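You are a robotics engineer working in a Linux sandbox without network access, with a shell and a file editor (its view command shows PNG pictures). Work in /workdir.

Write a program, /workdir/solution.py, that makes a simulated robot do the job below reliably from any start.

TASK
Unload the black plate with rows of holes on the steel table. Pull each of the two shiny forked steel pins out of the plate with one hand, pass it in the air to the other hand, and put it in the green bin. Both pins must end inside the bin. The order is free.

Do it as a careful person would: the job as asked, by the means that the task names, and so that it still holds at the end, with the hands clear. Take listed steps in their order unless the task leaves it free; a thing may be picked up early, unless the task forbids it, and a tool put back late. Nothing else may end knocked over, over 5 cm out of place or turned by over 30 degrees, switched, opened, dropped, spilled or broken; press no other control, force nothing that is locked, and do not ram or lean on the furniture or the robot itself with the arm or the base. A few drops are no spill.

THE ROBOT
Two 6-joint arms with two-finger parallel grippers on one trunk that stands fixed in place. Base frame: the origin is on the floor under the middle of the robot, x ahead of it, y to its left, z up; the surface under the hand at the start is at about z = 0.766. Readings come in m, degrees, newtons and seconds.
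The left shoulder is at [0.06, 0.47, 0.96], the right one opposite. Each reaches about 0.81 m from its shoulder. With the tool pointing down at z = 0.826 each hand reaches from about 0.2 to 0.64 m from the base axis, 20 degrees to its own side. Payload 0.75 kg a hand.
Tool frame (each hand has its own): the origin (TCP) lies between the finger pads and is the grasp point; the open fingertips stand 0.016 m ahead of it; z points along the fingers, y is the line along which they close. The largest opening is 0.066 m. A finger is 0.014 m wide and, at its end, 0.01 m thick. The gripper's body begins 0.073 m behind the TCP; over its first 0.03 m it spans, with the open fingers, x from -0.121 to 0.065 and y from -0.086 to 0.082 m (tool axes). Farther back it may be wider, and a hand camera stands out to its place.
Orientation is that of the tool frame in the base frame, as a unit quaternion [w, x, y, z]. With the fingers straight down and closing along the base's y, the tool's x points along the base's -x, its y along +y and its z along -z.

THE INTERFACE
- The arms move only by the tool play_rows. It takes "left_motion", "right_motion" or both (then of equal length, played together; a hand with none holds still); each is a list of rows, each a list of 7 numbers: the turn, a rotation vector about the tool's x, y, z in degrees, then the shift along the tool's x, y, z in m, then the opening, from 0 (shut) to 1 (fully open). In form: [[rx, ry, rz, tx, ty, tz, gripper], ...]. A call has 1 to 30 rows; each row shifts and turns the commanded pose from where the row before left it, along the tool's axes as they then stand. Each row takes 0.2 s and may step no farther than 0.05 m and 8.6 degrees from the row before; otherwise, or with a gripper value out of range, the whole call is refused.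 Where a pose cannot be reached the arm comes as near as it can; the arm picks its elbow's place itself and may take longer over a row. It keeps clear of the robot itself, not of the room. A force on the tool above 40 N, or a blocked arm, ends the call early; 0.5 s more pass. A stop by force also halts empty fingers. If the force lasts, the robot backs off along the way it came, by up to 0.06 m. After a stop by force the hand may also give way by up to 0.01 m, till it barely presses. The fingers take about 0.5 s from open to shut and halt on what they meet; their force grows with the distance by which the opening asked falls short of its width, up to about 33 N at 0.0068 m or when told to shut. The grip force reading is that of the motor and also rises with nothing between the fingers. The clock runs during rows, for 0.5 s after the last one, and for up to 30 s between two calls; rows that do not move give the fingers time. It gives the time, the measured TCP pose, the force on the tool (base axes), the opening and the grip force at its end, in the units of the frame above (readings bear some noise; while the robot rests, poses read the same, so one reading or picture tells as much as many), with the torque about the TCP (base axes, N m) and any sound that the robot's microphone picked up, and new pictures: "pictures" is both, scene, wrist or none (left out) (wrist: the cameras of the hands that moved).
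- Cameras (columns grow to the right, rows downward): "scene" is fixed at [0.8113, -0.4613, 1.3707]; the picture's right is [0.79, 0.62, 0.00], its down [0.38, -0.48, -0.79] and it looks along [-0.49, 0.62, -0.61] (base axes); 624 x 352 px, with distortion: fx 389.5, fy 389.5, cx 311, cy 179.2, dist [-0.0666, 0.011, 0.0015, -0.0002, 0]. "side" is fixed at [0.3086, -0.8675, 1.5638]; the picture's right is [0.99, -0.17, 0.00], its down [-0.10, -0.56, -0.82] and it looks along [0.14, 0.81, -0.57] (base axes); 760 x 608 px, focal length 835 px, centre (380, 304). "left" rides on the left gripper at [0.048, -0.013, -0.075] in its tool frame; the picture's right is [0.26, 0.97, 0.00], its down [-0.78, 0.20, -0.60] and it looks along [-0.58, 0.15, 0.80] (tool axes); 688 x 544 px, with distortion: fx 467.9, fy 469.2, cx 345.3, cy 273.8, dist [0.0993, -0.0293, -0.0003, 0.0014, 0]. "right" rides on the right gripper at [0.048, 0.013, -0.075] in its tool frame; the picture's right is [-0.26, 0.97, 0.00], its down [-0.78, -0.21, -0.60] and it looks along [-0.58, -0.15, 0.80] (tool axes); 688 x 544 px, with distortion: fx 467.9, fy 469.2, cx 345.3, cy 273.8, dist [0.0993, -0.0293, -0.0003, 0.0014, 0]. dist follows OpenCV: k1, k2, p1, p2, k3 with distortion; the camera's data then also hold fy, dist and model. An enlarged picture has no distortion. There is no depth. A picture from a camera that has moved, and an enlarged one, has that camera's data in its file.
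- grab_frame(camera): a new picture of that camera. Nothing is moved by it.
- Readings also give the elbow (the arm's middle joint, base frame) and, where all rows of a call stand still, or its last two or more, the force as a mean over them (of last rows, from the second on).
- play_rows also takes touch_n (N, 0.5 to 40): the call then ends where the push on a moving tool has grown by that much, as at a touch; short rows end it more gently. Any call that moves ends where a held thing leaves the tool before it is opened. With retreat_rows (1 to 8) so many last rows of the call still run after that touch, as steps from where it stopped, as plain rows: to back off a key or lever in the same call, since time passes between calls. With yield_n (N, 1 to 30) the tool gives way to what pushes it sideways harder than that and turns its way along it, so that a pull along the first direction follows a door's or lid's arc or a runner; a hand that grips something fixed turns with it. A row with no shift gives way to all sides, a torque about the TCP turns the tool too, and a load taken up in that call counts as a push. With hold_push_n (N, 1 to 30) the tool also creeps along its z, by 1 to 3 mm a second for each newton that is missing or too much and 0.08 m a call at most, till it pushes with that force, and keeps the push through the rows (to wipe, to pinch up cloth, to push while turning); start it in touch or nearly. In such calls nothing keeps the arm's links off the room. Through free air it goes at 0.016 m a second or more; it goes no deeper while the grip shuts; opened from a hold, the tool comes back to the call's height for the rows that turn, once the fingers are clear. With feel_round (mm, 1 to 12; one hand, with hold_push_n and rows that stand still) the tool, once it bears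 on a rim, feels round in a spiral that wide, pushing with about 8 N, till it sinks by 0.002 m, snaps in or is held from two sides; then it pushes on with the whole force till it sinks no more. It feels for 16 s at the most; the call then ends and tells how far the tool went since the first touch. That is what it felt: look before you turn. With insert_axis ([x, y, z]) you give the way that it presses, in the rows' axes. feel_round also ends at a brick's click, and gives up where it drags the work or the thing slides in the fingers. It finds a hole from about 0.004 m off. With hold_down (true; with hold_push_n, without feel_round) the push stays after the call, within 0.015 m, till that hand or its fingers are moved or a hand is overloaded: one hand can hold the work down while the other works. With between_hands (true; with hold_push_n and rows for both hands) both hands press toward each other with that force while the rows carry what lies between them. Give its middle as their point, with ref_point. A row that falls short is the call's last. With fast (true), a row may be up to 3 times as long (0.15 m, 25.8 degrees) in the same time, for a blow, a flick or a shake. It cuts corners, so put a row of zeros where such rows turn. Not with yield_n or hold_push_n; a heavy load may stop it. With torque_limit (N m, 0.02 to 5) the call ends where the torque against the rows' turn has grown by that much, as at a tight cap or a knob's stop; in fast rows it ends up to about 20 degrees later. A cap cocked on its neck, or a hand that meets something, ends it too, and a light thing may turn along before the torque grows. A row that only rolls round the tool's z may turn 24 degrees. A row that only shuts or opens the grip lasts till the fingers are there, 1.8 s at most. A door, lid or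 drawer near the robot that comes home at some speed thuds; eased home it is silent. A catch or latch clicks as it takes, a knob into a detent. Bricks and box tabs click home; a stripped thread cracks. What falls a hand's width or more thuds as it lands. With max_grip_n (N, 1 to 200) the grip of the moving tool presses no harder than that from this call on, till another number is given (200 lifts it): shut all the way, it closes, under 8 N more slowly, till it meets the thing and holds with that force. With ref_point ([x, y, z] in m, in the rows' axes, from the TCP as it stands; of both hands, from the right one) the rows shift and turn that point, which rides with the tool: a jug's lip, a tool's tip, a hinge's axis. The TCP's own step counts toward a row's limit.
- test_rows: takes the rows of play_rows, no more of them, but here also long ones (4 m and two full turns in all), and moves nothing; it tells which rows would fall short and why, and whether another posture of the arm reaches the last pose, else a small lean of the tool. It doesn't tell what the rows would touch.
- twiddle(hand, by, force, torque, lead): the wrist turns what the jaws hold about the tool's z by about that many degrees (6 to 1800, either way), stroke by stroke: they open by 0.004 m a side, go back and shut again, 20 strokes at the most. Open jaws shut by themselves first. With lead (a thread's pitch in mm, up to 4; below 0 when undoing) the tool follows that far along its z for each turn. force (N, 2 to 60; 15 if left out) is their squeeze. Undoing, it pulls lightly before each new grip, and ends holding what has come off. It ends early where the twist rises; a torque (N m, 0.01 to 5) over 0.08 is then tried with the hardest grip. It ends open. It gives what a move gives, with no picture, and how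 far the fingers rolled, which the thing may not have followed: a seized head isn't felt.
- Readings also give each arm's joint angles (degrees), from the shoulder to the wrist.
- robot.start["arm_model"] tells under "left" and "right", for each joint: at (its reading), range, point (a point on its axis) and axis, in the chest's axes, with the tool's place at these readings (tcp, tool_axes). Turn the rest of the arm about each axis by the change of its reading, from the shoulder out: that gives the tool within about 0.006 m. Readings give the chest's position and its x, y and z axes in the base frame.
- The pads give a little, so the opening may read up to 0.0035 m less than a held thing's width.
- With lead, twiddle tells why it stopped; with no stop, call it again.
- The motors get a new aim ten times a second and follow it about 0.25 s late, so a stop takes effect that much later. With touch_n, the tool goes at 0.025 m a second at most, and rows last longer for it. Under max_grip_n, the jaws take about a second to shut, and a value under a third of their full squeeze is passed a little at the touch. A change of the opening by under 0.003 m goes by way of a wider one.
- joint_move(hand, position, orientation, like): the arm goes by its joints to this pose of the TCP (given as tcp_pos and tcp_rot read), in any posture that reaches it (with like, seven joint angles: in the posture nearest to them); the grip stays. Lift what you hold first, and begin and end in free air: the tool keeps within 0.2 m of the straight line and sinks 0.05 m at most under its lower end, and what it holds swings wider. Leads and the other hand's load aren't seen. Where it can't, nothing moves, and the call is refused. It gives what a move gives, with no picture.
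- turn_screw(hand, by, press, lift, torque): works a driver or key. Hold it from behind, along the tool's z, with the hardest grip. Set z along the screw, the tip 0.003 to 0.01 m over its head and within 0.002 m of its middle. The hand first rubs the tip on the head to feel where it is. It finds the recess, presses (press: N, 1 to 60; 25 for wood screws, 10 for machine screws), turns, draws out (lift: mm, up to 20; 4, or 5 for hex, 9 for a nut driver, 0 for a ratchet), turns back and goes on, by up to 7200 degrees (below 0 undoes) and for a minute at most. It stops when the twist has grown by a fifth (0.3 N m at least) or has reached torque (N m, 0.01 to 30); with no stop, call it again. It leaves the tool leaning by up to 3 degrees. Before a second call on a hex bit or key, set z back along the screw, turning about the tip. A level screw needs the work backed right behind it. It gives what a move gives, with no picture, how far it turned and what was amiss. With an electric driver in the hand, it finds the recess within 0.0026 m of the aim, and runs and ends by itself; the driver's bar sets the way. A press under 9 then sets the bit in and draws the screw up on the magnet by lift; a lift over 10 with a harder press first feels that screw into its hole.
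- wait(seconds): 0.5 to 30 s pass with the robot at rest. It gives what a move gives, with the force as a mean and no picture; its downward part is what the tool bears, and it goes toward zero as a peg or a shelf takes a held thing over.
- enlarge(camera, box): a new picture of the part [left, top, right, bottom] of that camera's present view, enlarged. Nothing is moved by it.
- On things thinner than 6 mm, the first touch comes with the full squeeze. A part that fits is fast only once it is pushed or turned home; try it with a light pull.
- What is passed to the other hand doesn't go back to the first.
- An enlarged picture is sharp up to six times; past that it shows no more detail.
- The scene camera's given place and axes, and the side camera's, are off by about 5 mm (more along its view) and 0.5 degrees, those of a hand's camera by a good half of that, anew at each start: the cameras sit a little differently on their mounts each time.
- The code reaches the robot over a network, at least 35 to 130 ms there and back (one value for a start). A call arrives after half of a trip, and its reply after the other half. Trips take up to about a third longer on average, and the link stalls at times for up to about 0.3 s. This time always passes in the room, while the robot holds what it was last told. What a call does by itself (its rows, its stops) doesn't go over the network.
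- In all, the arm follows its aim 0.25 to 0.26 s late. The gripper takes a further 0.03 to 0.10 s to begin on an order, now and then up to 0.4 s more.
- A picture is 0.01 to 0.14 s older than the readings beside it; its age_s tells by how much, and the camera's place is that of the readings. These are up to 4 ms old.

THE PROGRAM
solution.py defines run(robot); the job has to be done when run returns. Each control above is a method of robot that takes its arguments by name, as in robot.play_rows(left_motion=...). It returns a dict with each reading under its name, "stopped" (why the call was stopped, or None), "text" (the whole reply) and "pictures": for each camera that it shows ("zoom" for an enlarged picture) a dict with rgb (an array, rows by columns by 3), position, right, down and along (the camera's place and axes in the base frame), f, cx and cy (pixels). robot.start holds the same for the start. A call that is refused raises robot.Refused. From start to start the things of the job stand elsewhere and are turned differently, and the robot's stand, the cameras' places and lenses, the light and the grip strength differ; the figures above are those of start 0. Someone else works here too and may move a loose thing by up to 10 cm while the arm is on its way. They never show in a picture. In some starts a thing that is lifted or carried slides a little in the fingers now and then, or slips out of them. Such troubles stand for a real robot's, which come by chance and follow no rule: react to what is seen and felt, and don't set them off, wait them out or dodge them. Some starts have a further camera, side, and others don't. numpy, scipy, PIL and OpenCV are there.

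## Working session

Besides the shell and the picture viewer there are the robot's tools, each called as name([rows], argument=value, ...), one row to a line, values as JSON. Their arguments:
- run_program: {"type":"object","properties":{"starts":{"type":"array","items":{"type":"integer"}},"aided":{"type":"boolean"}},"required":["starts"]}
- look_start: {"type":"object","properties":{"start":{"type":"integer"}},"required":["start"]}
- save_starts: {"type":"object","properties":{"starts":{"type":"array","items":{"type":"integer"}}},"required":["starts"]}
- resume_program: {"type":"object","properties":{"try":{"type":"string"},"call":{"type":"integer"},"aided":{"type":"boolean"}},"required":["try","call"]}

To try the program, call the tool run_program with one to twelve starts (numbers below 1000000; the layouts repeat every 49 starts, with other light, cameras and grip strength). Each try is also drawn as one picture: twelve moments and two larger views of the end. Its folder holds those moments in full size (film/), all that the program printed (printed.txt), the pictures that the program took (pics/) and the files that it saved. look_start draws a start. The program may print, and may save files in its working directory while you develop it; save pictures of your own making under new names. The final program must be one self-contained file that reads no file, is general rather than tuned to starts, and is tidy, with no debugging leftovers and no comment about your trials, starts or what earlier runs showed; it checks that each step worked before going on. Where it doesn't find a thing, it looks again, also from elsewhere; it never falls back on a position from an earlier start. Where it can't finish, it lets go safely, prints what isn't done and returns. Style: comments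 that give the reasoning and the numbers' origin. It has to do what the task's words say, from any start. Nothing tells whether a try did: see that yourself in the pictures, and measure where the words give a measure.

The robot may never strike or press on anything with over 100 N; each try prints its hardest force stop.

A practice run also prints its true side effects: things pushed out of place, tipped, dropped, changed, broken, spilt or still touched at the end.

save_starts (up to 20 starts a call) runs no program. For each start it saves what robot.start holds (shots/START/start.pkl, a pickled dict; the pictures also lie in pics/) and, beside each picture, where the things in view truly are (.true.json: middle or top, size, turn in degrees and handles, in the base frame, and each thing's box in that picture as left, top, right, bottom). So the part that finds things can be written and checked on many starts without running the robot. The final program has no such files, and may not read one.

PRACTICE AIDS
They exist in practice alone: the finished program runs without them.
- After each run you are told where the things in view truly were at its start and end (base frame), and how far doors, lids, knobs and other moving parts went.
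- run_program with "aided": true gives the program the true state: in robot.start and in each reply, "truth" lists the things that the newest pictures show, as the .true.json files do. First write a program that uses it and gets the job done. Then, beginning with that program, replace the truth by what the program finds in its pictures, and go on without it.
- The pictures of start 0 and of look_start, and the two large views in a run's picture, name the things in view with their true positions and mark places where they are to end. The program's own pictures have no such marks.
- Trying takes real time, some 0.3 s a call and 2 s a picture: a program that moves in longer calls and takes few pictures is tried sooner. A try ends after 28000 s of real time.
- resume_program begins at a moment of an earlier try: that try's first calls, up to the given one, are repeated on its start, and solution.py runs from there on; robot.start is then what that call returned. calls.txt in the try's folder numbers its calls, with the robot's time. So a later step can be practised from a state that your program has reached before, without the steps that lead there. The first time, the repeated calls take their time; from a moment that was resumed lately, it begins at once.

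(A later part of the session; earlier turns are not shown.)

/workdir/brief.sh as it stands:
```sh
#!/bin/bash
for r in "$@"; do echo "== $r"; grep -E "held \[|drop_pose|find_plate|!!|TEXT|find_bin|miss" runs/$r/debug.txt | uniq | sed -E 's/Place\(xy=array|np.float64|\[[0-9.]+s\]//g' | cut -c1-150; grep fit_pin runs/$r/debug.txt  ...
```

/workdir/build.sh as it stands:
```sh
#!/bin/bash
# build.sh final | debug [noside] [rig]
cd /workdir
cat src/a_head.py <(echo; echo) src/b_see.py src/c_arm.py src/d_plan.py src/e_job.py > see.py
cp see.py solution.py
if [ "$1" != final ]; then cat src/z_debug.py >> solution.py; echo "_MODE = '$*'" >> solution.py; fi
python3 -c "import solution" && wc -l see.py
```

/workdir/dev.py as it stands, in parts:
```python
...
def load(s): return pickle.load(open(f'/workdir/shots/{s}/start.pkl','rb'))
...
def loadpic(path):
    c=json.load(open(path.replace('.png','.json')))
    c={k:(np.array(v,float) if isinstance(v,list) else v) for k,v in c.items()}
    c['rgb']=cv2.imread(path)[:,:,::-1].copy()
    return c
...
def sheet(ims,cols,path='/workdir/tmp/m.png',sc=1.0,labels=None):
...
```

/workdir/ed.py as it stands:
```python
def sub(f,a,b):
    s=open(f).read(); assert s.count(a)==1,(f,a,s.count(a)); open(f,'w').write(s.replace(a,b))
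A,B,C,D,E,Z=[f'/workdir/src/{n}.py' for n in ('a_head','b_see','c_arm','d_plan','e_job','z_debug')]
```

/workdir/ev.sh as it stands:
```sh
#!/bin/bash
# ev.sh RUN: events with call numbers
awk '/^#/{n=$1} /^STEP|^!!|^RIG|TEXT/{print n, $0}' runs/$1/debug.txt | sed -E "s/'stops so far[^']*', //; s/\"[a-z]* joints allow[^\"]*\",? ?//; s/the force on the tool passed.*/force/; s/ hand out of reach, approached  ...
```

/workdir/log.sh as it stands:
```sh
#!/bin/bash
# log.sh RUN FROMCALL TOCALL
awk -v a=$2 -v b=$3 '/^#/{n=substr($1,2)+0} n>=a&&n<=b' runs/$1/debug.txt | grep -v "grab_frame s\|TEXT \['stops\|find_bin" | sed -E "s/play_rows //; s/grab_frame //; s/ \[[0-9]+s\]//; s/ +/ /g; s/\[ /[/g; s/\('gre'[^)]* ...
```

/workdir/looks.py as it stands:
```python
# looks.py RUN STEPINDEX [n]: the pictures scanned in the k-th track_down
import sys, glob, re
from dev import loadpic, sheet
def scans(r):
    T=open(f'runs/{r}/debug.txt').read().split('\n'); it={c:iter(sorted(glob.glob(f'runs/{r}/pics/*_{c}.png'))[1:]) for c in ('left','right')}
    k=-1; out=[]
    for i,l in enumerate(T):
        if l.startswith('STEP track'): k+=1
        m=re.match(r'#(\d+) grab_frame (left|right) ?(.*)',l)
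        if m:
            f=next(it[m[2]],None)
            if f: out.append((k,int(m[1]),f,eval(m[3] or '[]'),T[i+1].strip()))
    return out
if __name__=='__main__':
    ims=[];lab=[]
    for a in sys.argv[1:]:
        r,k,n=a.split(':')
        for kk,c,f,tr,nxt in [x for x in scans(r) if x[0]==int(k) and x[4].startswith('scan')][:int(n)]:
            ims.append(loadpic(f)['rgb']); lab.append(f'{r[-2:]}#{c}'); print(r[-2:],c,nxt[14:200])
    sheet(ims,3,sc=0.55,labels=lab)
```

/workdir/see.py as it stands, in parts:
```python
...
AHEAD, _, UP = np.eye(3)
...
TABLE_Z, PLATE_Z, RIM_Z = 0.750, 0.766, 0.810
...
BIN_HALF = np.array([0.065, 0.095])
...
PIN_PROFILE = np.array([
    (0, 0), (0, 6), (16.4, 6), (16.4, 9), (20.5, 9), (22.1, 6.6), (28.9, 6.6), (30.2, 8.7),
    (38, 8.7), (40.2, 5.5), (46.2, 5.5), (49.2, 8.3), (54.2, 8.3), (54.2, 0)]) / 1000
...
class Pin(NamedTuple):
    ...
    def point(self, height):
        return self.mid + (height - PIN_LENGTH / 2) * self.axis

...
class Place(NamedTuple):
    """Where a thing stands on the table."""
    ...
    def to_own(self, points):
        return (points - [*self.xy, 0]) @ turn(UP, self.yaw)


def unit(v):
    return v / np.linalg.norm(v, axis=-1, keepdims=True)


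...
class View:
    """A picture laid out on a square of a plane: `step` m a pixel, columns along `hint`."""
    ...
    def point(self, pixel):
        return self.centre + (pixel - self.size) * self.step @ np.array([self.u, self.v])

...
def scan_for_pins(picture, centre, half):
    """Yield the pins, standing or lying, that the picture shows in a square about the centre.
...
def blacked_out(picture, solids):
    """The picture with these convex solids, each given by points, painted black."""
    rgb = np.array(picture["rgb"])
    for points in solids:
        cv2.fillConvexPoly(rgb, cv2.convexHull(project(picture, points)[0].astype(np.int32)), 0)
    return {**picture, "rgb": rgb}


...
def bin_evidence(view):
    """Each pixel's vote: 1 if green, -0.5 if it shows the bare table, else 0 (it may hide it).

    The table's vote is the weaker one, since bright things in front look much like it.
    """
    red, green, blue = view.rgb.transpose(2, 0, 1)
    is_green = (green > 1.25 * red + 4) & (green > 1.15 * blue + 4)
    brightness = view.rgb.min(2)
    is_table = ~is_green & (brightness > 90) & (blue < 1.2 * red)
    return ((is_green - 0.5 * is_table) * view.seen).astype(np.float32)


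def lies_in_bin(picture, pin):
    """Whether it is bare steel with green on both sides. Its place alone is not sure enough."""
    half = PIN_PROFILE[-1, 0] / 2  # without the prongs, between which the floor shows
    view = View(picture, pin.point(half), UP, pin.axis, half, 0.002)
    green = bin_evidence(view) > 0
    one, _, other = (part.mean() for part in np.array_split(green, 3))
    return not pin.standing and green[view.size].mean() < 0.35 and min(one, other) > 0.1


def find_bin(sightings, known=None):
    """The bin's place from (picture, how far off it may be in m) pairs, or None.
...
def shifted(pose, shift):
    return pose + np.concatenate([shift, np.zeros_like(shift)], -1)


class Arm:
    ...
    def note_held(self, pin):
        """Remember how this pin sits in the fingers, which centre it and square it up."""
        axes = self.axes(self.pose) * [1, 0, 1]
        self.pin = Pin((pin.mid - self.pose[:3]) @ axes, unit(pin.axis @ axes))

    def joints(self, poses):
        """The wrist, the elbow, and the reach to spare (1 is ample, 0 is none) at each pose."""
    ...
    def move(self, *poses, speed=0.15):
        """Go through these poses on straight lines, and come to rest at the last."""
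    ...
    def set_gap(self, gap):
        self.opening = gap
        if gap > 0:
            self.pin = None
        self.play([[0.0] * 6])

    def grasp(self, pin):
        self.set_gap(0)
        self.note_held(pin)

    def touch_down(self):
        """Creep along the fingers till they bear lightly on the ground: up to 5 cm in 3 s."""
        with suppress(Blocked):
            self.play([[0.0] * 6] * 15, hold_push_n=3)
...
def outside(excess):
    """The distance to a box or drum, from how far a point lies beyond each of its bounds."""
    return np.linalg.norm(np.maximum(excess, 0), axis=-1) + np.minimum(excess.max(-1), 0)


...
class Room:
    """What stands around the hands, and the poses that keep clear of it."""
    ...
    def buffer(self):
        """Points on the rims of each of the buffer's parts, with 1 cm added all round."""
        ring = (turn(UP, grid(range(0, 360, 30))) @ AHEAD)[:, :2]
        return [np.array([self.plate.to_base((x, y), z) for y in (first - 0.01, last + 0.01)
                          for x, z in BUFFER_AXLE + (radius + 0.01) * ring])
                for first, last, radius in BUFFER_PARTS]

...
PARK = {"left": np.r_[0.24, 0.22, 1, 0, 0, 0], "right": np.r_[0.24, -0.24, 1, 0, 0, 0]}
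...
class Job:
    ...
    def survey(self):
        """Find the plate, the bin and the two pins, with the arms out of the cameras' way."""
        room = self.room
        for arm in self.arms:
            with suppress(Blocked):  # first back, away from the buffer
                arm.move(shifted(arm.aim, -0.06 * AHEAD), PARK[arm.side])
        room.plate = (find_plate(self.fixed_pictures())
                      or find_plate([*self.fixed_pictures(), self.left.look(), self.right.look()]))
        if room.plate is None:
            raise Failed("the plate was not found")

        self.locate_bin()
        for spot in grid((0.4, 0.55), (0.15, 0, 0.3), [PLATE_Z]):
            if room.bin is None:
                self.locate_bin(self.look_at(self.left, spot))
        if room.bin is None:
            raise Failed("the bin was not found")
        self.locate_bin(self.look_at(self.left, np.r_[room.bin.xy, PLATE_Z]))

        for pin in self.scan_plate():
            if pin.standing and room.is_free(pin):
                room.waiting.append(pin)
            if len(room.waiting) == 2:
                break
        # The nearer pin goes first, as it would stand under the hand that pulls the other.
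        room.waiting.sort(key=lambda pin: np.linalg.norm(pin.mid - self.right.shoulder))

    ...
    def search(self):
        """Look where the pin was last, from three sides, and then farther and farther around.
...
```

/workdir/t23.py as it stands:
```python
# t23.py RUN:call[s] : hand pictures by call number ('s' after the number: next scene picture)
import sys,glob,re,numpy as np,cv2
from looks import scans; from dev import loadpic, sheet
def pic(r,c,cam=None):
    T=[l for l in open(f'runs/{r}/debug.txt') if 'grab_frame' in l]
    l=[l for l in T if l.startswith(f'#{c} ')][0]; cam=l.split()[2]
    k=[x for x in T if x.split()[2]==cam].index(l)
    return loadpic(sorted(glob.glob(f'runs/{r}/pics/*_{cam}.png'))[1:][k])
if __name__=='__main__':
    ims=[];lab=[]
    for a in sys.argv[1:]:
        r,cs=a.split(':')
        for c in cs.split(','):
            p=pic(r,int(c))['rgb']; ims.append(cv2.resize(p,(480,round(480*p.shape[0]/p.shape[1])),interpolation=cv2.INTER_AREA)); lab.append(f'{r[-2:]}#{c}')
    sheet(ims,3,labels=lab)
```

View /workdir/tmp/m.png

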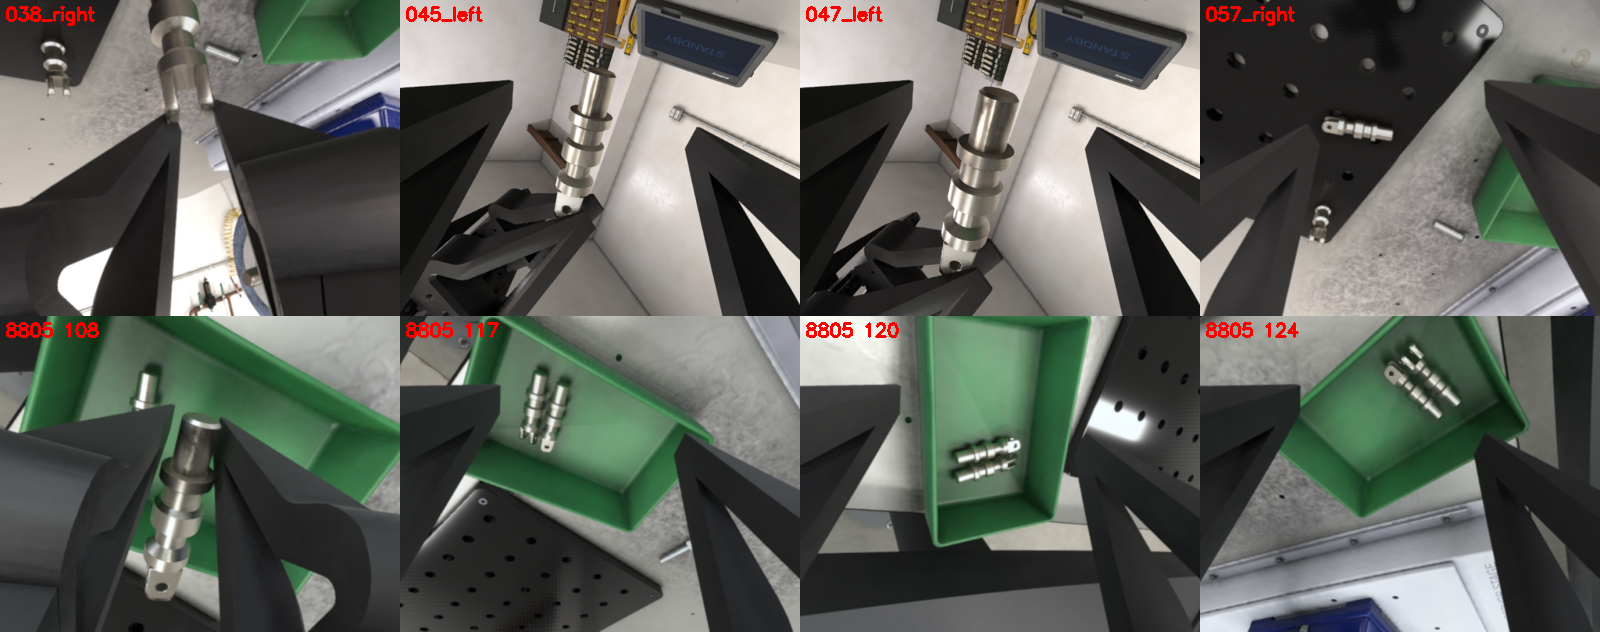

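```bash
cd /workdir; cat > t31.py <<'E'
import sys,numpy as np
from see import *; from dev import loadpic
for n in ('117','120','124','127','130'):
    p=loadpic(f'runs/020_start8805/pics/{n}_left.png')
    for pin in scan_for_pins(p,np.array([.314,.115,PLATE_Z]),.16):
        half = PIN_PROFILE[-1, 0] / 2
        view = View(p, pin.point(half), UP, pin.axis, half, 0.002); green = bin_evidence(view) > 0
        print(n,round(pin.score,2),pin.mid.round(3),pin.axis.round(1),lies_in_bin(p,pin),green[view.size].mean().round(2),[x.mean().round(2) for x in np.array_split(green,3)])
E
python3 t31.py | sed 's/np.float64//g'
```

```text
117 0.39 [0.263 0.093 0.762] [ 0.5 -0.9 -0. ] True 0.03 [(0.18), (0.08), (0.16)]
117 0.34 [0.281 0.1   0.761] [ 0.5 -0.9 -0. ] False 0.03 [(0.04), (0.16), (0.92)]
120 0.3 [0.29  0.1   0.765] [ 0.5 -0.9  0. ] False 0.03 [(0.01), (0.33), (0.84)]
124 0.26 [0.279 0.106 0.744] [ 0.5 -0.9 -0.2] True 0.0 [(0.11), (0.3), (1.0)]
```

```bash
cd /workdir; python3 - <<'E'
from ed import *
sub(B,'''    view = View(picture, pin.point(half), UP, pin.axis, half, 0.002)
    green = bin_evidence(view) > 0
    one, _, other = (part.mean() for part in np.array_split(green, 3))
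    return not pin.standing and green[view.size].mean() < 0.35 and min(one, other) > 0.1
''','''    view = View(picture, pin.point(half), UP, pin.axis, 2 * half, 0.002)
    # The share of green in strips along it, out to beyond a pin that lies against it.
    green = (bin_evidence(view) > 0)[:, view.size // 2:-view.size // 2].mean(1)
    beside = min(green[:view.size].max(), green[view.size:].max())
    return not pin.standing and green[view.size] < 0.35 and beside > 0.4
''')
sub(C,'''    def grasp(self, pin):
        self.set_gap(0)
        self.note_held(pin)
''','''    def grasp(self, pin):
        try:
            self.set_gap(0)
        except Blocked:  # as when that draws the pin out of the other hand; it halts the fingers
            self.set_gap(0)
        self.note_held(pin)
''')
sub(E,'''            with suppress(Blocked):  # first back, away from the buffer
                arm.move(shifted(arm.aim, -0.06 * AHEAD), PARK[arm.side])
''','''            raised = shifted(arm.aim, 0.05 * UP)  # a hand may begin right over the buffer's wheel
            with suppress(Blocked):
                arm.move(raised, shifted(raised, -0.08 * AHEAD), PARK[arm.side])
''')
E
./build.sh debug; awk 'length>100' src/[a-e]*.py; python3 t31.py | sed 's/np.float64//g' | cut -c1-70; cat > t32.py <<'E'
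# lies_in_bin on logged scans: old verdict vs new, against the truth
import glob,re,ast,numpy as np
from see import *; from looks import scans; from dev import loadpic
n=[0,0]
for r in sorted(glob.glob('runs/019*')+glob.glob('runs/021*')):
    S={x[1]:x for x in scans(r[5:])}
    for l in open(r+'/debug.txt'):
        if l[0]=='#': c=int(l.split()[0][1:])
        m=re.match(r'\s+saw (\S+) \[(.*?)\] \[(.*?)\] ?(bin)?',l)
        if m and c in S:
            pin=Pin(np.array(m[2].split(),float),unit(np.array(m[3].split(),float)))
            if pin.standing: continue
            new=bool(lies_in_bin(loadpic(S[c][2]),pin)); n[new]+=1
            if new!=bool(m[4]): print(r,c,l.strip(),new,S[c][3])
print(n)
E
python3 t32.py; python3 - <<'E'
import pickle,glob,numpy as np
P=[(s,pickle.load(open(f'/workdir/shots/{s}/start.pkl','rb'))) for s in range(69)]
for side in ('left','right'):
    A=np.array([p[side+'_tcp_pos'] for s,p in P]); print(side,A.min(0),A.max(0))
E
```

```text
1205 see.py
117 0.39 [0.263 0.093 0.762] [ 0.5 -0.9 -0. ] True 0.03 [(0.18), (0.08
117 0.34 [0.281 0.1   0.761] [ 0.5 -0.9 -0. ] False 0.03 [(0.04), (0.1
120 0.3 [0.29  0.1   0.765] [ 0.5 -0.9  0. ] True 0.03 [(0.01), (0.33)
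124 0.26 [0.279 0.106 0.744] [ 0.5 -0.9 -0.2] True 0.0 [(0.11), (0.3),
runs/021_start3250 96 saw 0.44 [0.439 0.242 0.753] [-0.  -1.  -0.1] bin False [('bur', [0.475, 0.212, 0.763], -138.0, 91), ('gre', [0.44, 0.19, 0.78], 27.0, 0), ('bur', [0.44, 0.239, 0.763], -180.0, 91)]
[6, 41]
left [0.2627 0.0556 0.9948] [0.4217 0.2514 1.1154]
right [ 0.2612 -0.2979  0.9945] [ 0.4279 -0.0646  1.1109]
```

```bash
cd /workdir; cat > t33.py <<'E'
import numpy as np,cv2
from see import *; from dev import loadpic,sheet; from t23 import pic
ims=[]
for p,mid,ax in [(loadpic('runs/020_start8805/pics/117_left.png'),[0.281,0.1,0.761],[.5,-.87,0]),(pic('021_start3250',96),[0.439,0.242,0.753],[0,-1,-.1])]:
    pin=Pin(np.array(mid),unit(np.array(ax))); half=PIN_PROFILE[-1,0]/2
    v=View(p,pin.point(half),UP,pin.axis,2*half,.002); G=bin_evidence(v)>0
    print((G[:,v.size//2:-v.size//2].mean(1)*9.9).astype(int), v.size)
    ims+=[cv2.resize(np.clip(v.rgb,0,255).astype(np.uint8),(275,275),interpolation=0),cv2.resize(np.dstack([G*255]*3).astype(np.uint8),(275,275),interpolation=0)]
sheet(ims,4)
E
python3 t33.py
```

```text
[3 2 2 2 2 2 2 4 2 0 0 0 1 3 1 0 0 0 0 0 0 0 0 0 0 0 0 0 0 0 2 4 5 5 7 9 9
 9 9 9 9 9 9 9 9 9 9 9 9 9 9 9 9 9 9] 27
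[1 1 1 0 0 0 0 0 0 1 2 2 2 2 2 2 1 0 0 0 0 0 1 2 1 0 0 0 0 0 3 2 0 0 0 1 1
 2 2 3 4 5 6 7 7 8 8 8 9 9 8 7 7 6 5] 27
```

View /workdir/tmp/m.png

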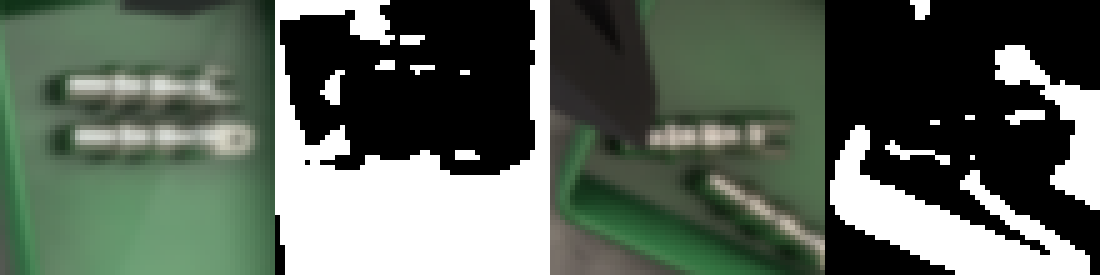

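```bash
cd /workdir; cat > t34.py <<'E'
import glob,json,numpy as np,cv2
from see import *; from dev import loadpic
def truth(s):
    for f in glob.glob(f'shots/{s}/pics/*.true.json'):
        T=json.load(open(f)); T=T if isinstance(T,list) else T.get('things',T)
        for t in T:
            if 'parts bin' in t['name']: return Place(np.array(t['centre'][:2]),t['yaw'])
rules={'now':lambda r,g,b:(g>1.25*r+4)&(g>1.15*b+4),'1.18':lambda r,g,b:(g>1.18*r+4)&(g>1.12*b+4),'1.12':lambda r,g,b:(g>1.12*r+4)&(g>1.1*b+4),'1.08':lambda r,g,b:(g>1.08*r+4)&(g>1.08*b+4)}
R={k:[] for k in rules}; cast=[]
for s in range(69):
    B=truth(s)
    if B is None: continue
    for f in glob.glob(f'shots/{s}/pics/*.png'):
        p=loadpic(f); v=View(p,np.array([.5,0,.76]),UP,AHEAD,.3,.004)
        d=outside(np.abs(B.to_own(v.points)[...,:2])-BIN_HALF)
        far=(d>.13)&v.seen
        if far.sum()<500: continue
        r,g,b=v.rgb.transpose(2,0,1); br=far&(g>90)
        if br.sum()>100: cast.append((np.median(g[br]/r[br]),np.median(g[br]/b[br])))
        for k,fn in rules.items(): R[k].append(fn(r,g,b)[far].mean())
print('cast g/r, g/b',np.percentile(cast,[0,5,50,95,100],axis=0).round(2).T)
for k in R: print(k,'false green share',np.percentile(R[k],[50,90,99,100]).round(4))
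# floors in the left hand's looks into the bin
from looks import scans
F={k:[] for k in rules}; O={k:[] for k in rules}
for r in sorted(glob.glob('runs/019*')+glob.glob('runs/021*')):
    for k,c,f,tr,nxt in scans(r[5:]):
        b=[t for t in tr if t[0]=='gre']
        if not b or not nxt.startswith('scan') or 'left' not in f: continue
        B=Place(np.array(b[0][1][:2]),b[0][2]); p=loadpic(f); v=View(p,np.array([*B.xy,.76]),UP,AHEAD,.2,.003)
        d=outside(np.abs(B.to_own(v.points)[...,:2])-BIN_HALF); m=(d<-.025)&v.seen
        if m.sum()<500: continue
        for n,fn in rules.items(): F[n].append(fn(*v.rgb.transpose(2,0,1))[m].mean())
for k in F: print(k,len(F[k]),'floor share',np.percentile(F[k],[0,10,50]).round(2))
E
python3 t34.py
```

```text
cast g/r, g/b [[0.84 0.92 0.98 1.04 1.1 ]
 [0.95 0.99 1.04 1.1  1.13]]
now false green share [0. 0. 0. 0.]
1.18 false green share [0.    0.    0.    0.001]
1.12 false green share [0.     0.     0.     0.0031]
1.08 false green share [0.     0.     0.     0.0067]
now 26 floor share [0.43 0.71 0.88]
1.18 26 floor share [0.7  0.79 0.9 ]
1.12 26 floor share [0.78 0.83 0.92]
1.08 26 floor share [0.8  0.86 0.93]
```

```bash
cd /workdir; cp see.py see_old.py; python3 - <<'E'
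from ed import *
sub(B,'''    is_green = (green > 1.25 * red + 4) & (green > 1.15 * blue + 4)
''','''    is_green = (green > 1.16 * red + 4) & (green > 1.13 * blue + 4)  # past a camera's colour cast
''')
E
./build.sh debug; awk 'length>100' src/[a-e]*.py; python3 t31.py | cut -c1-56; python3 t32.py; cat > t35.py <<'E'
# find_bin old vs new on logged calls (fixed pictures + hand picture)
import glob,re,ast,numpy as np,cv2,see,see_old
from dev import loadpic; from multiprocessing import Pool
cv2.setNumThreads(1)
def jobs(r):
    n={c:0 for c in('left','right','scene','side')}; F={c:sorted(glob.glob(f'{r}/pics/*_{c}.png'))[1:] for c in n}; last={}; B=None; out=[]
    for l in open(r+'/debug.txt'):
        if 'grab_frame' in l:
            c=l.split()[2]; last[c]=F[c][n[c]]; n[c]+=1
        m=re.search(r"CHANGE \d+ green .*'centre': (\[.*?\]), 'yaw': (\S+),",l) or re.search(r"\('gre', (\[.*?\]), (\S+),",l)
        if m: B=(ast.literal_eval(m[1]),float(m[2]))
        m=re.search(r'find_plate \(array\(\[(.*?)\]\), (.*?)\)',l)
        if m: plate=(np.array(m[1].split(','),float),float(m[2]))
        m=re.match(r'\s+find_bin (\d)',l)
        if m and B: out.append((r,dict(last),int(m[1]),plate,B))
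    return out
def one(j):
    r,last,k,plate,B=j; res=[]
    for M in (see_old,see):
        room=M.Room(); room.plate=M.Place(*plate)
        S=[(M.blacked_out(loadpic(last[c]),room.buffer()),.02) for c in('scene',)]
        if k==3: h=loadpic(last['left']); S.append((h,.003+.05*(h['position'][2]-.81)))
        b=M.find_bin(S); res+=[np.linalg.norm(b.xy-B[0][:2])*1000,abs((b.yaw-B[1]+90)%180-90)] if b else [np.nan]*2
    return [k]+res
J=[j for r in sorted(glob.glob('runs/019*')+glob.glob('runs/021*')) for j in jobs(r)]
with Pool(2) as P: A=np.array(P.map(one,J))
for k in (2,3): X=A[A[:,0]==k]; print(k,len(X),np.isnan(X).sum(0)); print(np.nanpercentile(X[:,1:],[50,90,100],axis=0).round(1).T)
E
time python3 t35.py
```

```text
1205 see.py
117 0.39 [0.263 0.093 0.762] [ 0.5 -0.9 -0. ] True 0.07 
117 0.34 [0.281 0.1   0.761] [ 0.5 -0.9 -0. ] True 0.07 
120 0.3 [0.29  0.1   0.765] [ 0.5 -0.9  0. ] True 0.07 [
124 0.26 [0.279 0.106 0.744] [ 0.5 -0.9 -0.2] True 0.0 [
[5, 42]
2 27 [0 0 0 0 0]
[[12.5 25.  34.9]
 [ 1.   3.8  7. ]
 [13.5 25.6 34.9]
 [ 1.   3.8  7. ]]
3 35 [0 0 0 0 0]
[[ 8.5 14.9 24.4]
 [ 2.   5.   5. ]
 [ 8.5 14.9 24.4]
 [ 3.   5.   5. ]]
real	5m10.983s
user	9m9.232s
sys	0m19.716s
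```

```bash
cd /workdir; python3 - <<'E'
import pickle,numpy as np
from see import *
class R: pass
out=[]
for s in range(69):
    r=R(); r.start=pickle.load(open(f'shots/{s}/start.pkl','rb')); j=Job(r)
    for a in j.arms:
        sp=[np.linalg.norm(a.joints(shifted(a.aim,np.array(d))[None])[0]-a.shoulder) for d in ([0,0,0],[0,0,.05],[-.02,0,.05],[-.08,0,.05])]
        out.append([a.side=='left',*a.aim[:3],*sp])
A=np.array(out); np.set_printoptions(precision=3,suppress=True)
print(np.percentile(A[:,4:],[50,90,100],axis=0)); print(A[np.argsort(-A[:,5])[:4]]); L=A[A[:,0]==1]; print(L[np.argsort(-L[:,1])[:6]])
E
```

```text
[[0.508 0.537 0.527 0.501]
 [0.544 0.573 0.565 0.545]
 [0.569 0.594 0.585 0.559]]
[[ 1.     0.349  0.06   1.025  0.569  0.594  0.585  0.559]
 [ 0.     0.347 -0.07   1.026  0.561  0.587  0.577  0.552]
 [ 0.     0.344 -0.083  1.043  0.559  0.586  0.577  0.552]
 [ 1.     0.284  0.056  1.053  0.557  0.585  0.577  0.559]]
[[1.    0.422 0.22  0.995 0.501 0.526 0.513 0.475]
 [1.    0.382 0.171 0.996 0.5   0.526 0.514 0.481]
 [1.    0.377 0.251 1.063 0.491 0.523 0.511 0.479]
 [1.    0.376 0.183 0.996 0.49  0.515 0.503 0.47 ]
 [1.    0.371 0.193 0.997 0.481 0.507 0.495 0.462]
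 [1.    0.37  0.195 1.017 0.489 0.517 0.506 0.473]]
```

run_program(starts=[4381,6642,2117,44,45,46,47,48], aided=true)

```text
start 4381: the program ran to its end; ended at 321 s after 94 calls; force stops 0; side effects: none; picture: runs/023_start4381/film.png
truly, at the start (base frame, m): burred steel pin middle [0.555, 0.055, 0.784], turned -80.0 degrees; green parts bin middle [0.367, 0.27, 0.78], turned 174.0 degrees; burred steel pin middle [0.555, -0.13, 0.784], turned -65.0 degrees; bolt middle [0.55, 0.295, 0.759], turned -90.0 degrees; blue bench buffer middle [0.538, 0.55, 0.94], slid to 0.0 (shut 0.0, open 0.018); buffer switch middle [0.641, 0.54, 0.878], turned to 0.0 degrees (shut 0.0, open 45.0); buffer wheel spindle middle [0.535, 0.631, 1.003], turned to -0.0 degrees (shut 0.0, open 360.0)
truly, at the end (base frame, m): burred steel pin middle [0.341, 0.269, 0.763], turned 125.0 degrees; green parts bin middle [0.367, 0.27, 0.78], turned 174.0 degrees; burred steel pin middle [0.359, 0.211, 0.763], turned 108.0 degrees; cream regulator knob middle [0.229, 0.511, 0.785], turned to 135.0 degrees (shut 0.0, open 270.0); bolt middle [0.55, 0.295, 0.759], turned -90.0 degrees
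truly, parts that move: blue bench buffer slides from 0 (shut) to 18 (open) mm: 0 at the start, 0 to 0 on the way, 0 at the end; buffer switch turns from 0 (shut) to 45 (open) degrees: 0 at the start, 0 to 0 on the way, 0 at the end; buffer wheel spindle turns from 0 (shut) to 360 (open) degrees: -0 at the start, -0 to -0 on the way, -0 at the end; cream regulator knob turns from 0 (shut) to 270 (open) degrees: 135 at the start, 135 to 135 on the way, 135 at the end
Both pins lie in the bin.
calls 94 t 320.8 trac pickR pass put_ trac trac pickR pass put_ trac

start 6642: the program ran to its end; ended at 329 s after 98 calls; force stops 0; side effects: none; picture: runs/023_start6642/film.png
truly, at the start (base frame, m): burred steel pin middle [0.555, -0.045, 0.784], turned -80.0 degrees; green parts bin middle [0.352, 0.144, 0.78], turned 113.0 degrees; burred steel pin middle [0.555, -0.23, 0.784], turned -65.0 degrees; bolt middle [0.511, 0.13, 0.759], turned -90.0 degrees; cream regulator knob middle [0.23, 0.411, 0.785], turned to 135.0 degrees (shut 0.0, open 270.0); blue bench buffer middle [0.538, 0.45, 0.94], slid to 0.0 (shut 0.0, open 0.018); black air knob middle [0.241, 0.468, 0.783], turned to 0.0 degrees (shut 0.0, open 90.0); buffer wheel spindle middle [0.535, 0.53, 1.003], turned to -0.0 degrees (shut 0.0, open 360.0)
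truly, at the end (base frame, m): burred steel pin middle [0.29, 0.134, 0.763], turned 162.0 degrees; green parts bin middle [0.352, 0.144, 0.78], turned 113.0 degrees; burred steel pin middle [0.331, 0.118, 0.763], turned -170.0 degrees; cream regulator knob middle [0.23, 0.411, 0.785], turned to 135.0 degrees (shut 0.0, open 270.0); black air knob middle [0.241, 0.468, 0.783], turned to 0.0 degrees (shut 0.0, open 90.0); bolt middle [0.511, 0.13, 0.759], turned -90.0 degrees; blue bench buffer middle [0.538, 0.45, 0.94], slid to 0.0 (shut 0.0, open 0.018); buffer wheel spindle middle [0.535, 0.53, 1.003], turned to -0.0 degrees (shut 0.0, open 360.0)
truly, parts that move: cream regulator knob turns from 0 (shut) to 270 (open) degrees: 135 at the start, 135 to 135 on the way, 135 at the end; blue bench buffer slides from 0 (shut) to 18 (open) mm: 0 at the start, 0 to 0 on the way, 0 at the end; black air knob turns from 0 (shut) to 90 (open) degrees: 0 at the start, 0 to 0 on the way, 0 at the end; buffer wheel spindle turns from 0 (shut) to 360 (open) degrees: -0 at the start, -0 to -0 on the way, -0 at the end; buffer switch turns from 0 (shut) to 45 (open) degrees: 0 at the start, 0 to 0 on the way, 0 at the end
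Both pins lie in the bin.
calls 98 t 329.3 trac pickR pass put_ trac trac pickR pass put_ trac

start 2117: the program ran to its end; ended at 322 s after 94 calls; force stops 0; side effects: none; picture: runs/023_start2117/film.png
truly, at the start (base frame, m): burred steel pin middle [0.555, 0.005, 0.784], turned -80.0 degrees; green parts bin middle [0.329, 0.176, 0.78], turned -167.0 degrees; burred steel pin middle [0.555, -0.18, 0.784], turned -65.0 degrees; bolt middle [0.55, 0.135, 0.759], turned -90.0 degrees; cream regulator knob middle [0.229, 0.461, 0.785], turned to 135.0 degrees (shut 0.0, open 270.0); blue bench buffer middle [0.538, 0.5, 0.94], slid to 0.0 (shut 0.0, open 0.018); black air knob middle [0.241, 0.518, 0.783], turned to 0.0 degrees (shut 0.0, open 90.0)
truly, at the end (base frame, m): burred steel pin middle [0.341, 0.152, 0.763], turned 121.0 degrees; green parts bin middle [0.329, 0.176, 0.78], turned -167.0 degrees; burred steel pin middle [0.367, 0.141, 0.763], turned 166.0 degrees; cream regulator knob middle [0.229, 0.461, 0.785], turned to 135.0 degrees (shut 0.0, open 270.0); black air knob middle [0.241, 0.518, 0.783], turned to 0.0 degrees (shut 0.0, open 90.0); bolt middle [0.55, 0.135, 0.759], turned -90.0 degrees; blue bench buffer middle [0.538, 0.5, 0.94], slid to 0.0 (shut 0.0, open 0.018)
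truly, parts that move: cream regulator knob turns from 0 (shut) to 270 (open) degrees: 135 at the start, 135 to 135 on the way, 135 at the end; blue bench buffer slides from 0 (shut) to 18 (open) mm: 0 at the start, 0 to 0 on the way, 0 at the end; black air knob turns from 0 (shut) to 90 (open) degrees: 0 at the start, 0 to 0 on the way, 0 at the end; buffer wheel spindle turns from 0 (shut) to 360 (open) degrees: -0 at the start, -0 to -0 on the way, -0 at the end; tablet wake key slides from 0 (shut) to 2 (open) mm: -0 at the start, -0 to -0 on the way, -0 at the end
Both pins lie in the bin.
calls 94 t 322.2 trac pickR pass put_ trac trac pickR pass put_ trac

start 44: the program ran to its end; ended at 316 s after 94 calls; force stops 0; side effects: none; picture: runs/023_start44/film.png
truly, at the start (base frame, m): burred steel pin middle [0.555, -0.045, 0.784], turned -80.0 degrees; green parts bin middle [0.405, 0.063, 0.78], turned -95.0 degrees; burred steel pin middle [0.555, -0.23, 0.784], turned -65.0 degrees; bolt middle [0.55, 0.174, 0.759], turned -90.0 degrees; blue bench buffer middle [0.538, 0.45, 0.94], slid to 0.0 (shut 0.0, open 0.018); cream regulator knob middle [0.229, 0.411, 0.785], turned to 135.0 degrees (shut 0.0, open 270.0)
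truly, at the end (base frame, m): burred steel pin middle [0.381, 0.057, 0.763], turned 5.0 degrees; green parts bin middle [0.405, 0.063, 0.78], turned -95.0 degrees; burred steel pin middle [0.407, 0.065, 0.763], turned -172.0 degrees; cream regulator knob middle [0.229, 0.411, 0.785], turned to 135.0 degrees (shut 0.0, open 270.0); black air knob middle [0.241, 0.468, 0.783], turned to 0.0 degrees (shut 0.0, open 90.0); blue bench buffer middle [0.538, 0.45, 0.94], slid to 0.0 (shut 0.0, open 0.018); bolt middle [0.55, 0.174, 0.759], turned -90.0 degrees; buffer wheel spindle middle [0.535, 0.531, 1.003], turned to -0.0 degrees (shut 0.0, open 360.0)
truly, parts that move: blue bench buffer slides from 0 (shut) to 18 (open) mm: 0 at the start, 0 to 0 on the way, 0 at the end; cream regulator knob turns from 0 (shut) to 270 (open) degrees: 135 at the start, 135 to 135 on the way, 135 at the end; black air knob turns from 0 (shut) to 90 (open) degrees: 0 at the start, 0 to 0 on the way, 0 at the end; buffer wheel spindle turns from 0 (shut) to 360 (open) degrees: -0 at the start, -0 to -0 on the way, -0 at the end; buffer switch turns from 0 (shut) to 45 (open) degrees: 0 at the start, 0 to 0 on the way, 0 at the end
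Both pins lie in the bin.
calls 94 t 315.7 trac pickR pass put_ trac trac pickR pass put_ trac

start 45: the program ran to its end; ended at 344 s after 96 calls; force stops 0; side effects: none; picture: runs/023_start45/film.png
truly, at the start (base frame, m): burred steel pin middle [0.555, 0.055, 0.784], turned -80.0 degrees; green parts bin middle [0.388, 0.212, 0.78], turned -92.0 degrees; burred steel pin middle [0.555, -0.13, 0.784], turned -65.0 degrees; blue bench buffer middle [0.538, 0.55, 0.94], slid to 0.0 (shut 0.0, open 0.018); bolt middle [0.625, 0.23, 0.759], turned -90.0 degrees; cream regulator knob middle [0.23, 0.511, 0.785], turned to 135.0 degrees (shut 0.0, open 270.0); buffer wheel spindle middle [0.535, 0.63, 1.003], turned to -0.0 degrees (shut 0.0, open 360.0); black air knob middle [0.241, 0.568, 0.783], turned to 0.0 degrees (shut 0.0, open 90.0)
truly, at the end (base frame, m): burred steel pin middle [0.356, 0.213, 0.769], turned -94.0 degrees; green parts bin middle [0.388, 0.212, 0.78], turned -92.0 degrees; burred steel pin middle [0.384, 0.202, 0.763], turned -28.0 degrees; cream regulator knob middle [0.23, 0.511, 0.785], turned to 135.0 degrees (shut 0.0, open 270.0); black air knob middle [0.241, 0.568, 0.783], turned to 0.0 degrees (shut 0.0, open 90.0); blue bench buffer middle [0.538, 0.55, 0.94], slid to 0.0 (shut 0.0, open 0.018)
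truly, parts that move: blue bench buffer slides from 0 (shut) to 18 (open) mm: 0 at the start, 0 to 0 on the way, 0 at the end; cream regulator knob turns from 0 (shut) to 270 (open) degrees: 135 at the start, 135 to 135 on the way, 135 at the end; buffer wheel spindle turns from 0 (shut) to 360 (open) degrees: -0 at the start, -0 to -0 on the way, -0 at the end; black air knob turns from 0 (shut) to 90 (open) degrees: 0 at the start, 0 to 0 on the way, 0 at the end; tablet wake key slides from 0 (shut) to 2 (open) mm: -0 at the start, -0 to -0 on the way, -0 at the end
Both pins lie in the bin.
calls 96 t 344.2 trac pickR pass put_ trac trac pickR pass put_ trac

start 46: the program ran to its end; ended at 312 s after 95 calls; force stops 0; side effects: none; picture: runs/023_start46/film.png
truly, at the start (base frame, m): burred steel pin middle [0.555, 0.055, 0.784], turned -80.0 degrees; green parts bin middle [0.411, 0.209, 0.78], turned 60.0 degrees; burred steel pin middle [0.555, -0.13, 0.784], turned -65.0 degrees
truly, at the end (base frame, m): burred steel pin middle [0.482, 0.189, 0.763], turned 164.0 degrees; green parts bin middle [0.411, 0.209, 0.78], turned 60.0 degrees; burred steel pin middle [0.419, 0.205, 0.763], turned 155.0 degrees; cream regulator knob middle [0.23, 0.511, 0.785], turned to 135.0 degrees (shut 0.0, open 270.0); black air knob middle [0.241, 0.568, 0.783], turned to 0.0 degrees (shut 0.0, open 90.0); blue bench buffer middle [0.538, 0.55, 0.94], slid to 0.0 (shut 0.0, open 0.018)
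truly, parts that move: cream regulator knob turns from 0 (shut) to 270 (open) degrees: 135 at the start, 135 to 135 on the way, 135 at the end; black air knob turns from 0 (shut) to 90 (open) degrees: 0 at the start, 0 to 0 on the way, 0 at the end; blue bench buffer slides from 0 (shut) to 18 (open) mm: 0 at the start, 0 to 0 on the way, 0 at the end; buffer switch turns from 0 (shut) to 45 (open) degrees: 0 at the start, 0 to 0 on the way, 0 at the end; buffer wheel spindle turns from 0 (shut) to 360 (open) degrees: -0 at the start, -0 to -0 on the way, -0 at the end
Both pins lie in the bin.
calls 95 t 312.1 trac pickR !OutOfReach pass put_ trac trac pickR pass put_ trac

start 47: the program ran to its end; ended at 608 s after 115 calls; force stops 0; side effects: none; picture: runs/023_start47/film.png
truly, at the start (base frame, m): burred steel pin middle [0.555, -0.045, 0.784], turned -80.0 degrees; green parts bin middle [0.357, 0.192, 0.78], turned -77.0 degrees; burred steel pin middle [0.555, -0.23, 0.784], turned -65.0 degrees; bolt middle [0.62, 0.13, 0.759], turned -90.0 degrees; blue bench buffer middle [0.538, 0.45, 0.94], slid to 0.0 (shut 0.0, open 0.018); cream regulator knob middle [0.23, 0.411, 0.785], turned to 135.0 degrees (shut 0.0, open 270.0)
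truly, at the end (base frame, m): burred steel pin middle [0.297, 0.21, 0.763], turned 57.0 degrees; green parts bin middle [0.356, 0.192, 0.78], turned -77.0 degrees; burred steel pin middle [0.372, 0.164, 0.763], turned 116.0 degrees; cream regulator knob middle [0.23, 0.411, 0.785], turned to 135.0 degrees (shut 0.0, open 270.0); black air knob middle [0.241, 0.468, 0.783], turned to 0.0 degrees (shut 0.0, open 90.0); blue bench buffer middle [0.538, 0.45, 0.94], slid to 0.0 (shut 0.0, open 0.018); buffer wheel spindle middle [0.535, 0.53, 1.003], turned to -0.0 degrees (shut 0.0, open 360.0)
truly, parts that move: blue bench buffer slides from 0 (shut) to 18 (open) mm: 0 at the start, 0 to 0 on the way, 0 at the end; cream regulator knob turns from 0 (shut) to 270 (open) degrees: 135 at the start, 135 to 135 on the way, 135 at the end; black air knob turns from 0 (shut) to 90 (open) degrees: 0 at the start, 0 to 0 on the way, 0 at the end; buffer wheel spindle turns from 0 (shut) to 360 (open) degrees: -0 at the start, -0 to -0 on the way, -0 at the end; tablet wake key slides from 0 (shut) to 2 (open) mm: -0 at the start, -0 to -0 on the way, -0 at the end; tablet side key slides from 0 (shut) to 2 (open) mm: -0 at the start, -0 to -0 on the way, -0 at the end
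Setback: the pin was seen neither in the bin nor within reach.
Not done: 1 of the two pins did not arrive in the bin.
calls 115 t 608.2 trac pickR pass put_ trac trac pickR pass put_ trac !Lost

start 48: the program ran to its end; ended at 307 s after 94 calls; force stops 0; side effects: none; picture: runs/023_start48/film.png
truly, at the start (base frame, m): burred steel pin middle [0.555, 0.005, 0.784], turned -80.0 degrees; green parts bin middle [0.4, 0.211, 0.78], turned -5.0 degrees; burred steel pin middle [0.555, -0.18, 0.784], turned -65.0 degrees; bolt middle [0.518, 0.18, 0.759], turned -90.0 degrees; blue bench buffer middle [0.538, 0.5, 0.94], slid to 0.0 (shut 0.0, open 0.018); cream regulator knob middle [0.23, 0.461, 0.785], turned to 135.0 degrees (shut 0.0, open 270.0); buffer wheel spindle middle [0.535, 0.58, 1.003], turned to -0.0 degrees (shut 0.0, open 360.0); black air knob middle [0.241, 0.518, 0.783], turned to 0.0 degrees (shut 0.0, open 90.0); buffer switch middle [0.641, 0.49, 0.878], turned to 0.0 degrees (shut 0.0, open 45.0)
truly, at the end (base frame, m): burred steel pin middle [0.395, 0.178, 0.763], turned 30.0 degrees; green parts bin middle [0.4, 0.211, 0.78], turned -5.0 degrees; burred steel pin middle [0.414, 0.223, 0.763], turned 94.0 degrees; cream regulator knob middle [0.23, 0.461, 0.785], turned to 135.0 degrees (shut 0.0, open 270.0); black air knob middle [0.241, 0.518, 0.783], turned to 0.0 degrees (shut 0.0, open 90.0); bolt middle [0.518, 0.18, 0.759], turned -90.0 degrees; blue bench buffer middle [0.538, 0.5, 0.94], slid to 0.0 (shut 0.0, open 0.018)
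truly, parts that move: blue bench buffer slides from 0 (shut) to 18 (open) mm: 0 at the start, 0 to 0 on the way, 0 at the end; cream regulator knob turns from 0 (shut) to 270 (open) degrees: 135 at the start, 135 to 135 on the way, 135 at the end; buffer wheel spindle turns from 0 (shut) to 360 (open) degrees: -0 at the start, -0 to -0 on the way, -0 at the end; black air knob turns from 0 (shut) to 90 (open) degrees: 0 at the start, 0 to 0 on the way, 0 at the end; buffer switch turns from 0 (shut) to 45 (open) degrees: 0 at the start, 0 to 0 on the way, 0 at the end
Both pins lie in the bin.
calls 94 t 307.1 trac pickR pass put_ trac trac pickR pass put_ trac
```

```bash
cd /workdir; ./log.sh 023_start47 88 112 130 | grep "left\|saw\|scan" | head -30; C=$(awk '/grab_frame left/{c=substr($1,2)} /scan_for_pins/&&c>88{print c}' runs/023_start47/debug.txt | head -6 | paste -sd,); python3 t23.py 023_start47:$C; ./ev.sh 023_start46
```

```text
#93 left [([.297, .21, .763], 57.0, 91), ([.372, .164, .763], 116.0, 91)]
 scan at [.364 .196 .766] []
 saw .27 [.38 .158 .752] [-.8 -.5 -.1] bin
#95 left [([.297, .21, .763], 57.0, 91), ([.372, .164, .763], 116.0, 91)]
 scan at [.364 .196 .766] []
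 saw .30 [.374 .155 .759] [-.9 -.4 . ] bin
#98 left [([.297, .21, .763], 57.0, 91), ([.372, .164, .763], 116.0, 91)]
 scan at [.364 .196 .766] []
 saw .37 [.291 .213 .753] [-.7 -.8 . ] bin
#100 left [([.297, .21, .763], 57.0, 91), ([.372, .164, .763], 116.0, 91)]
 scan at [.364 .076 .766] []
 saw .33 [.372 .164 .757] [-.9 -.5 . ] bin
#102 left [([.297, .21, .763], 57.0, 91), ([.372, .164, .763], 116.0, 91)]
 scan at [.484 .196 .766] []
#104 left [([.297, .21, .763], 57.0, 91), ([.372, .164, .763], 116.0, 91)]
 scan at [.484 .076 .766] []
#106 left [([.297, .21, .763], 57.0, 91), ([.372, .164, .763], 116.0, 91)]
 scan at [.364 -.044 .766] []
#108 left [([.297, .21, .763], 57.0, 91), ([.372, .164, .763], 116.0, 91)]
 scan at [.604 .196 .766] []
#110 left [([.297, .21, .763], 57.0, 91), ([.372, .164, .763], 116.0, 91)]
 scan at [.484 -.044 .766] []
#112 left [([.297, .21, .763], 57.0, 91), ([.372, .164, .763], 116.0, 91)]
 scan at [.604 .076 .766] []
#15 track_down;#17 pick_up right ;#20 TEXT [];#21 OutOfReach the right arm fell short;#28 pass_over;#40 put_in_bin;#50 TEXT ['heard: thud'];#51 track_down;#54 track_down;#58 pick_up right ;#68 pass_over;#80 put_in_bin;#91 track_down;
```

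View /workdir/tmp/m.png

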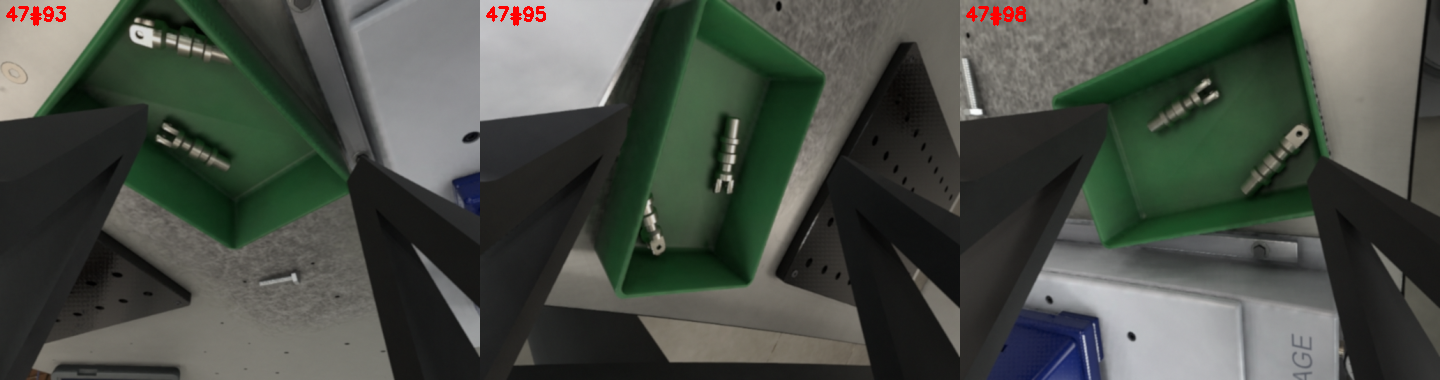

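```bash
cd /workdir; cat t22.py; python3 t22.py 023_start47:93,98
```

```text
# t22.py RUN:calls : all candidates of the scan, with overlays
import sys, numpy as np, cv2, see
from see import *; from looks import scans; from dev import loadpic, sheet; from dbg import drawpin
src=open('see.py').read().replace("        if pin.seen and pin.at_rest and (dense","        ALL.append((pin,(busy * covered).sum() / stamps[0].sum()))\n        if pin.seen and pin.at_rest and (dense")
g={'ALL':[]}; exec(src,g); ims=[];lab=[]
for a in sys.argv[1:]:
    r,cs=a.split(':'); S={x[1]:x for x in scans(r)}
    for c in cs.split(','):
        k,c,f,tr,nxt=S[int(c)]; p=loadpic(f); spot=np.array(nxt[nxt.index('[')+1:nxt.index(']')].split(),float); g['ALL'].clear()
        n=len(list(g['scan_for_pins'](p,spot,0.16)))
        ims.append(cv2.resize(p['rgb'],(253,200),interpolation=cv2.INTER_AREA)); lab.append(f'{c} n={n}')
        for q,d in g['ALL']: ims.append(cv2.resize(drawpin(p,q,half=0.048),(200,200))); lab.append(f'{q.score:.2f} {d:.2f} {int(q.at_rest)}')
sheet(ims,5,labels=lab)
```

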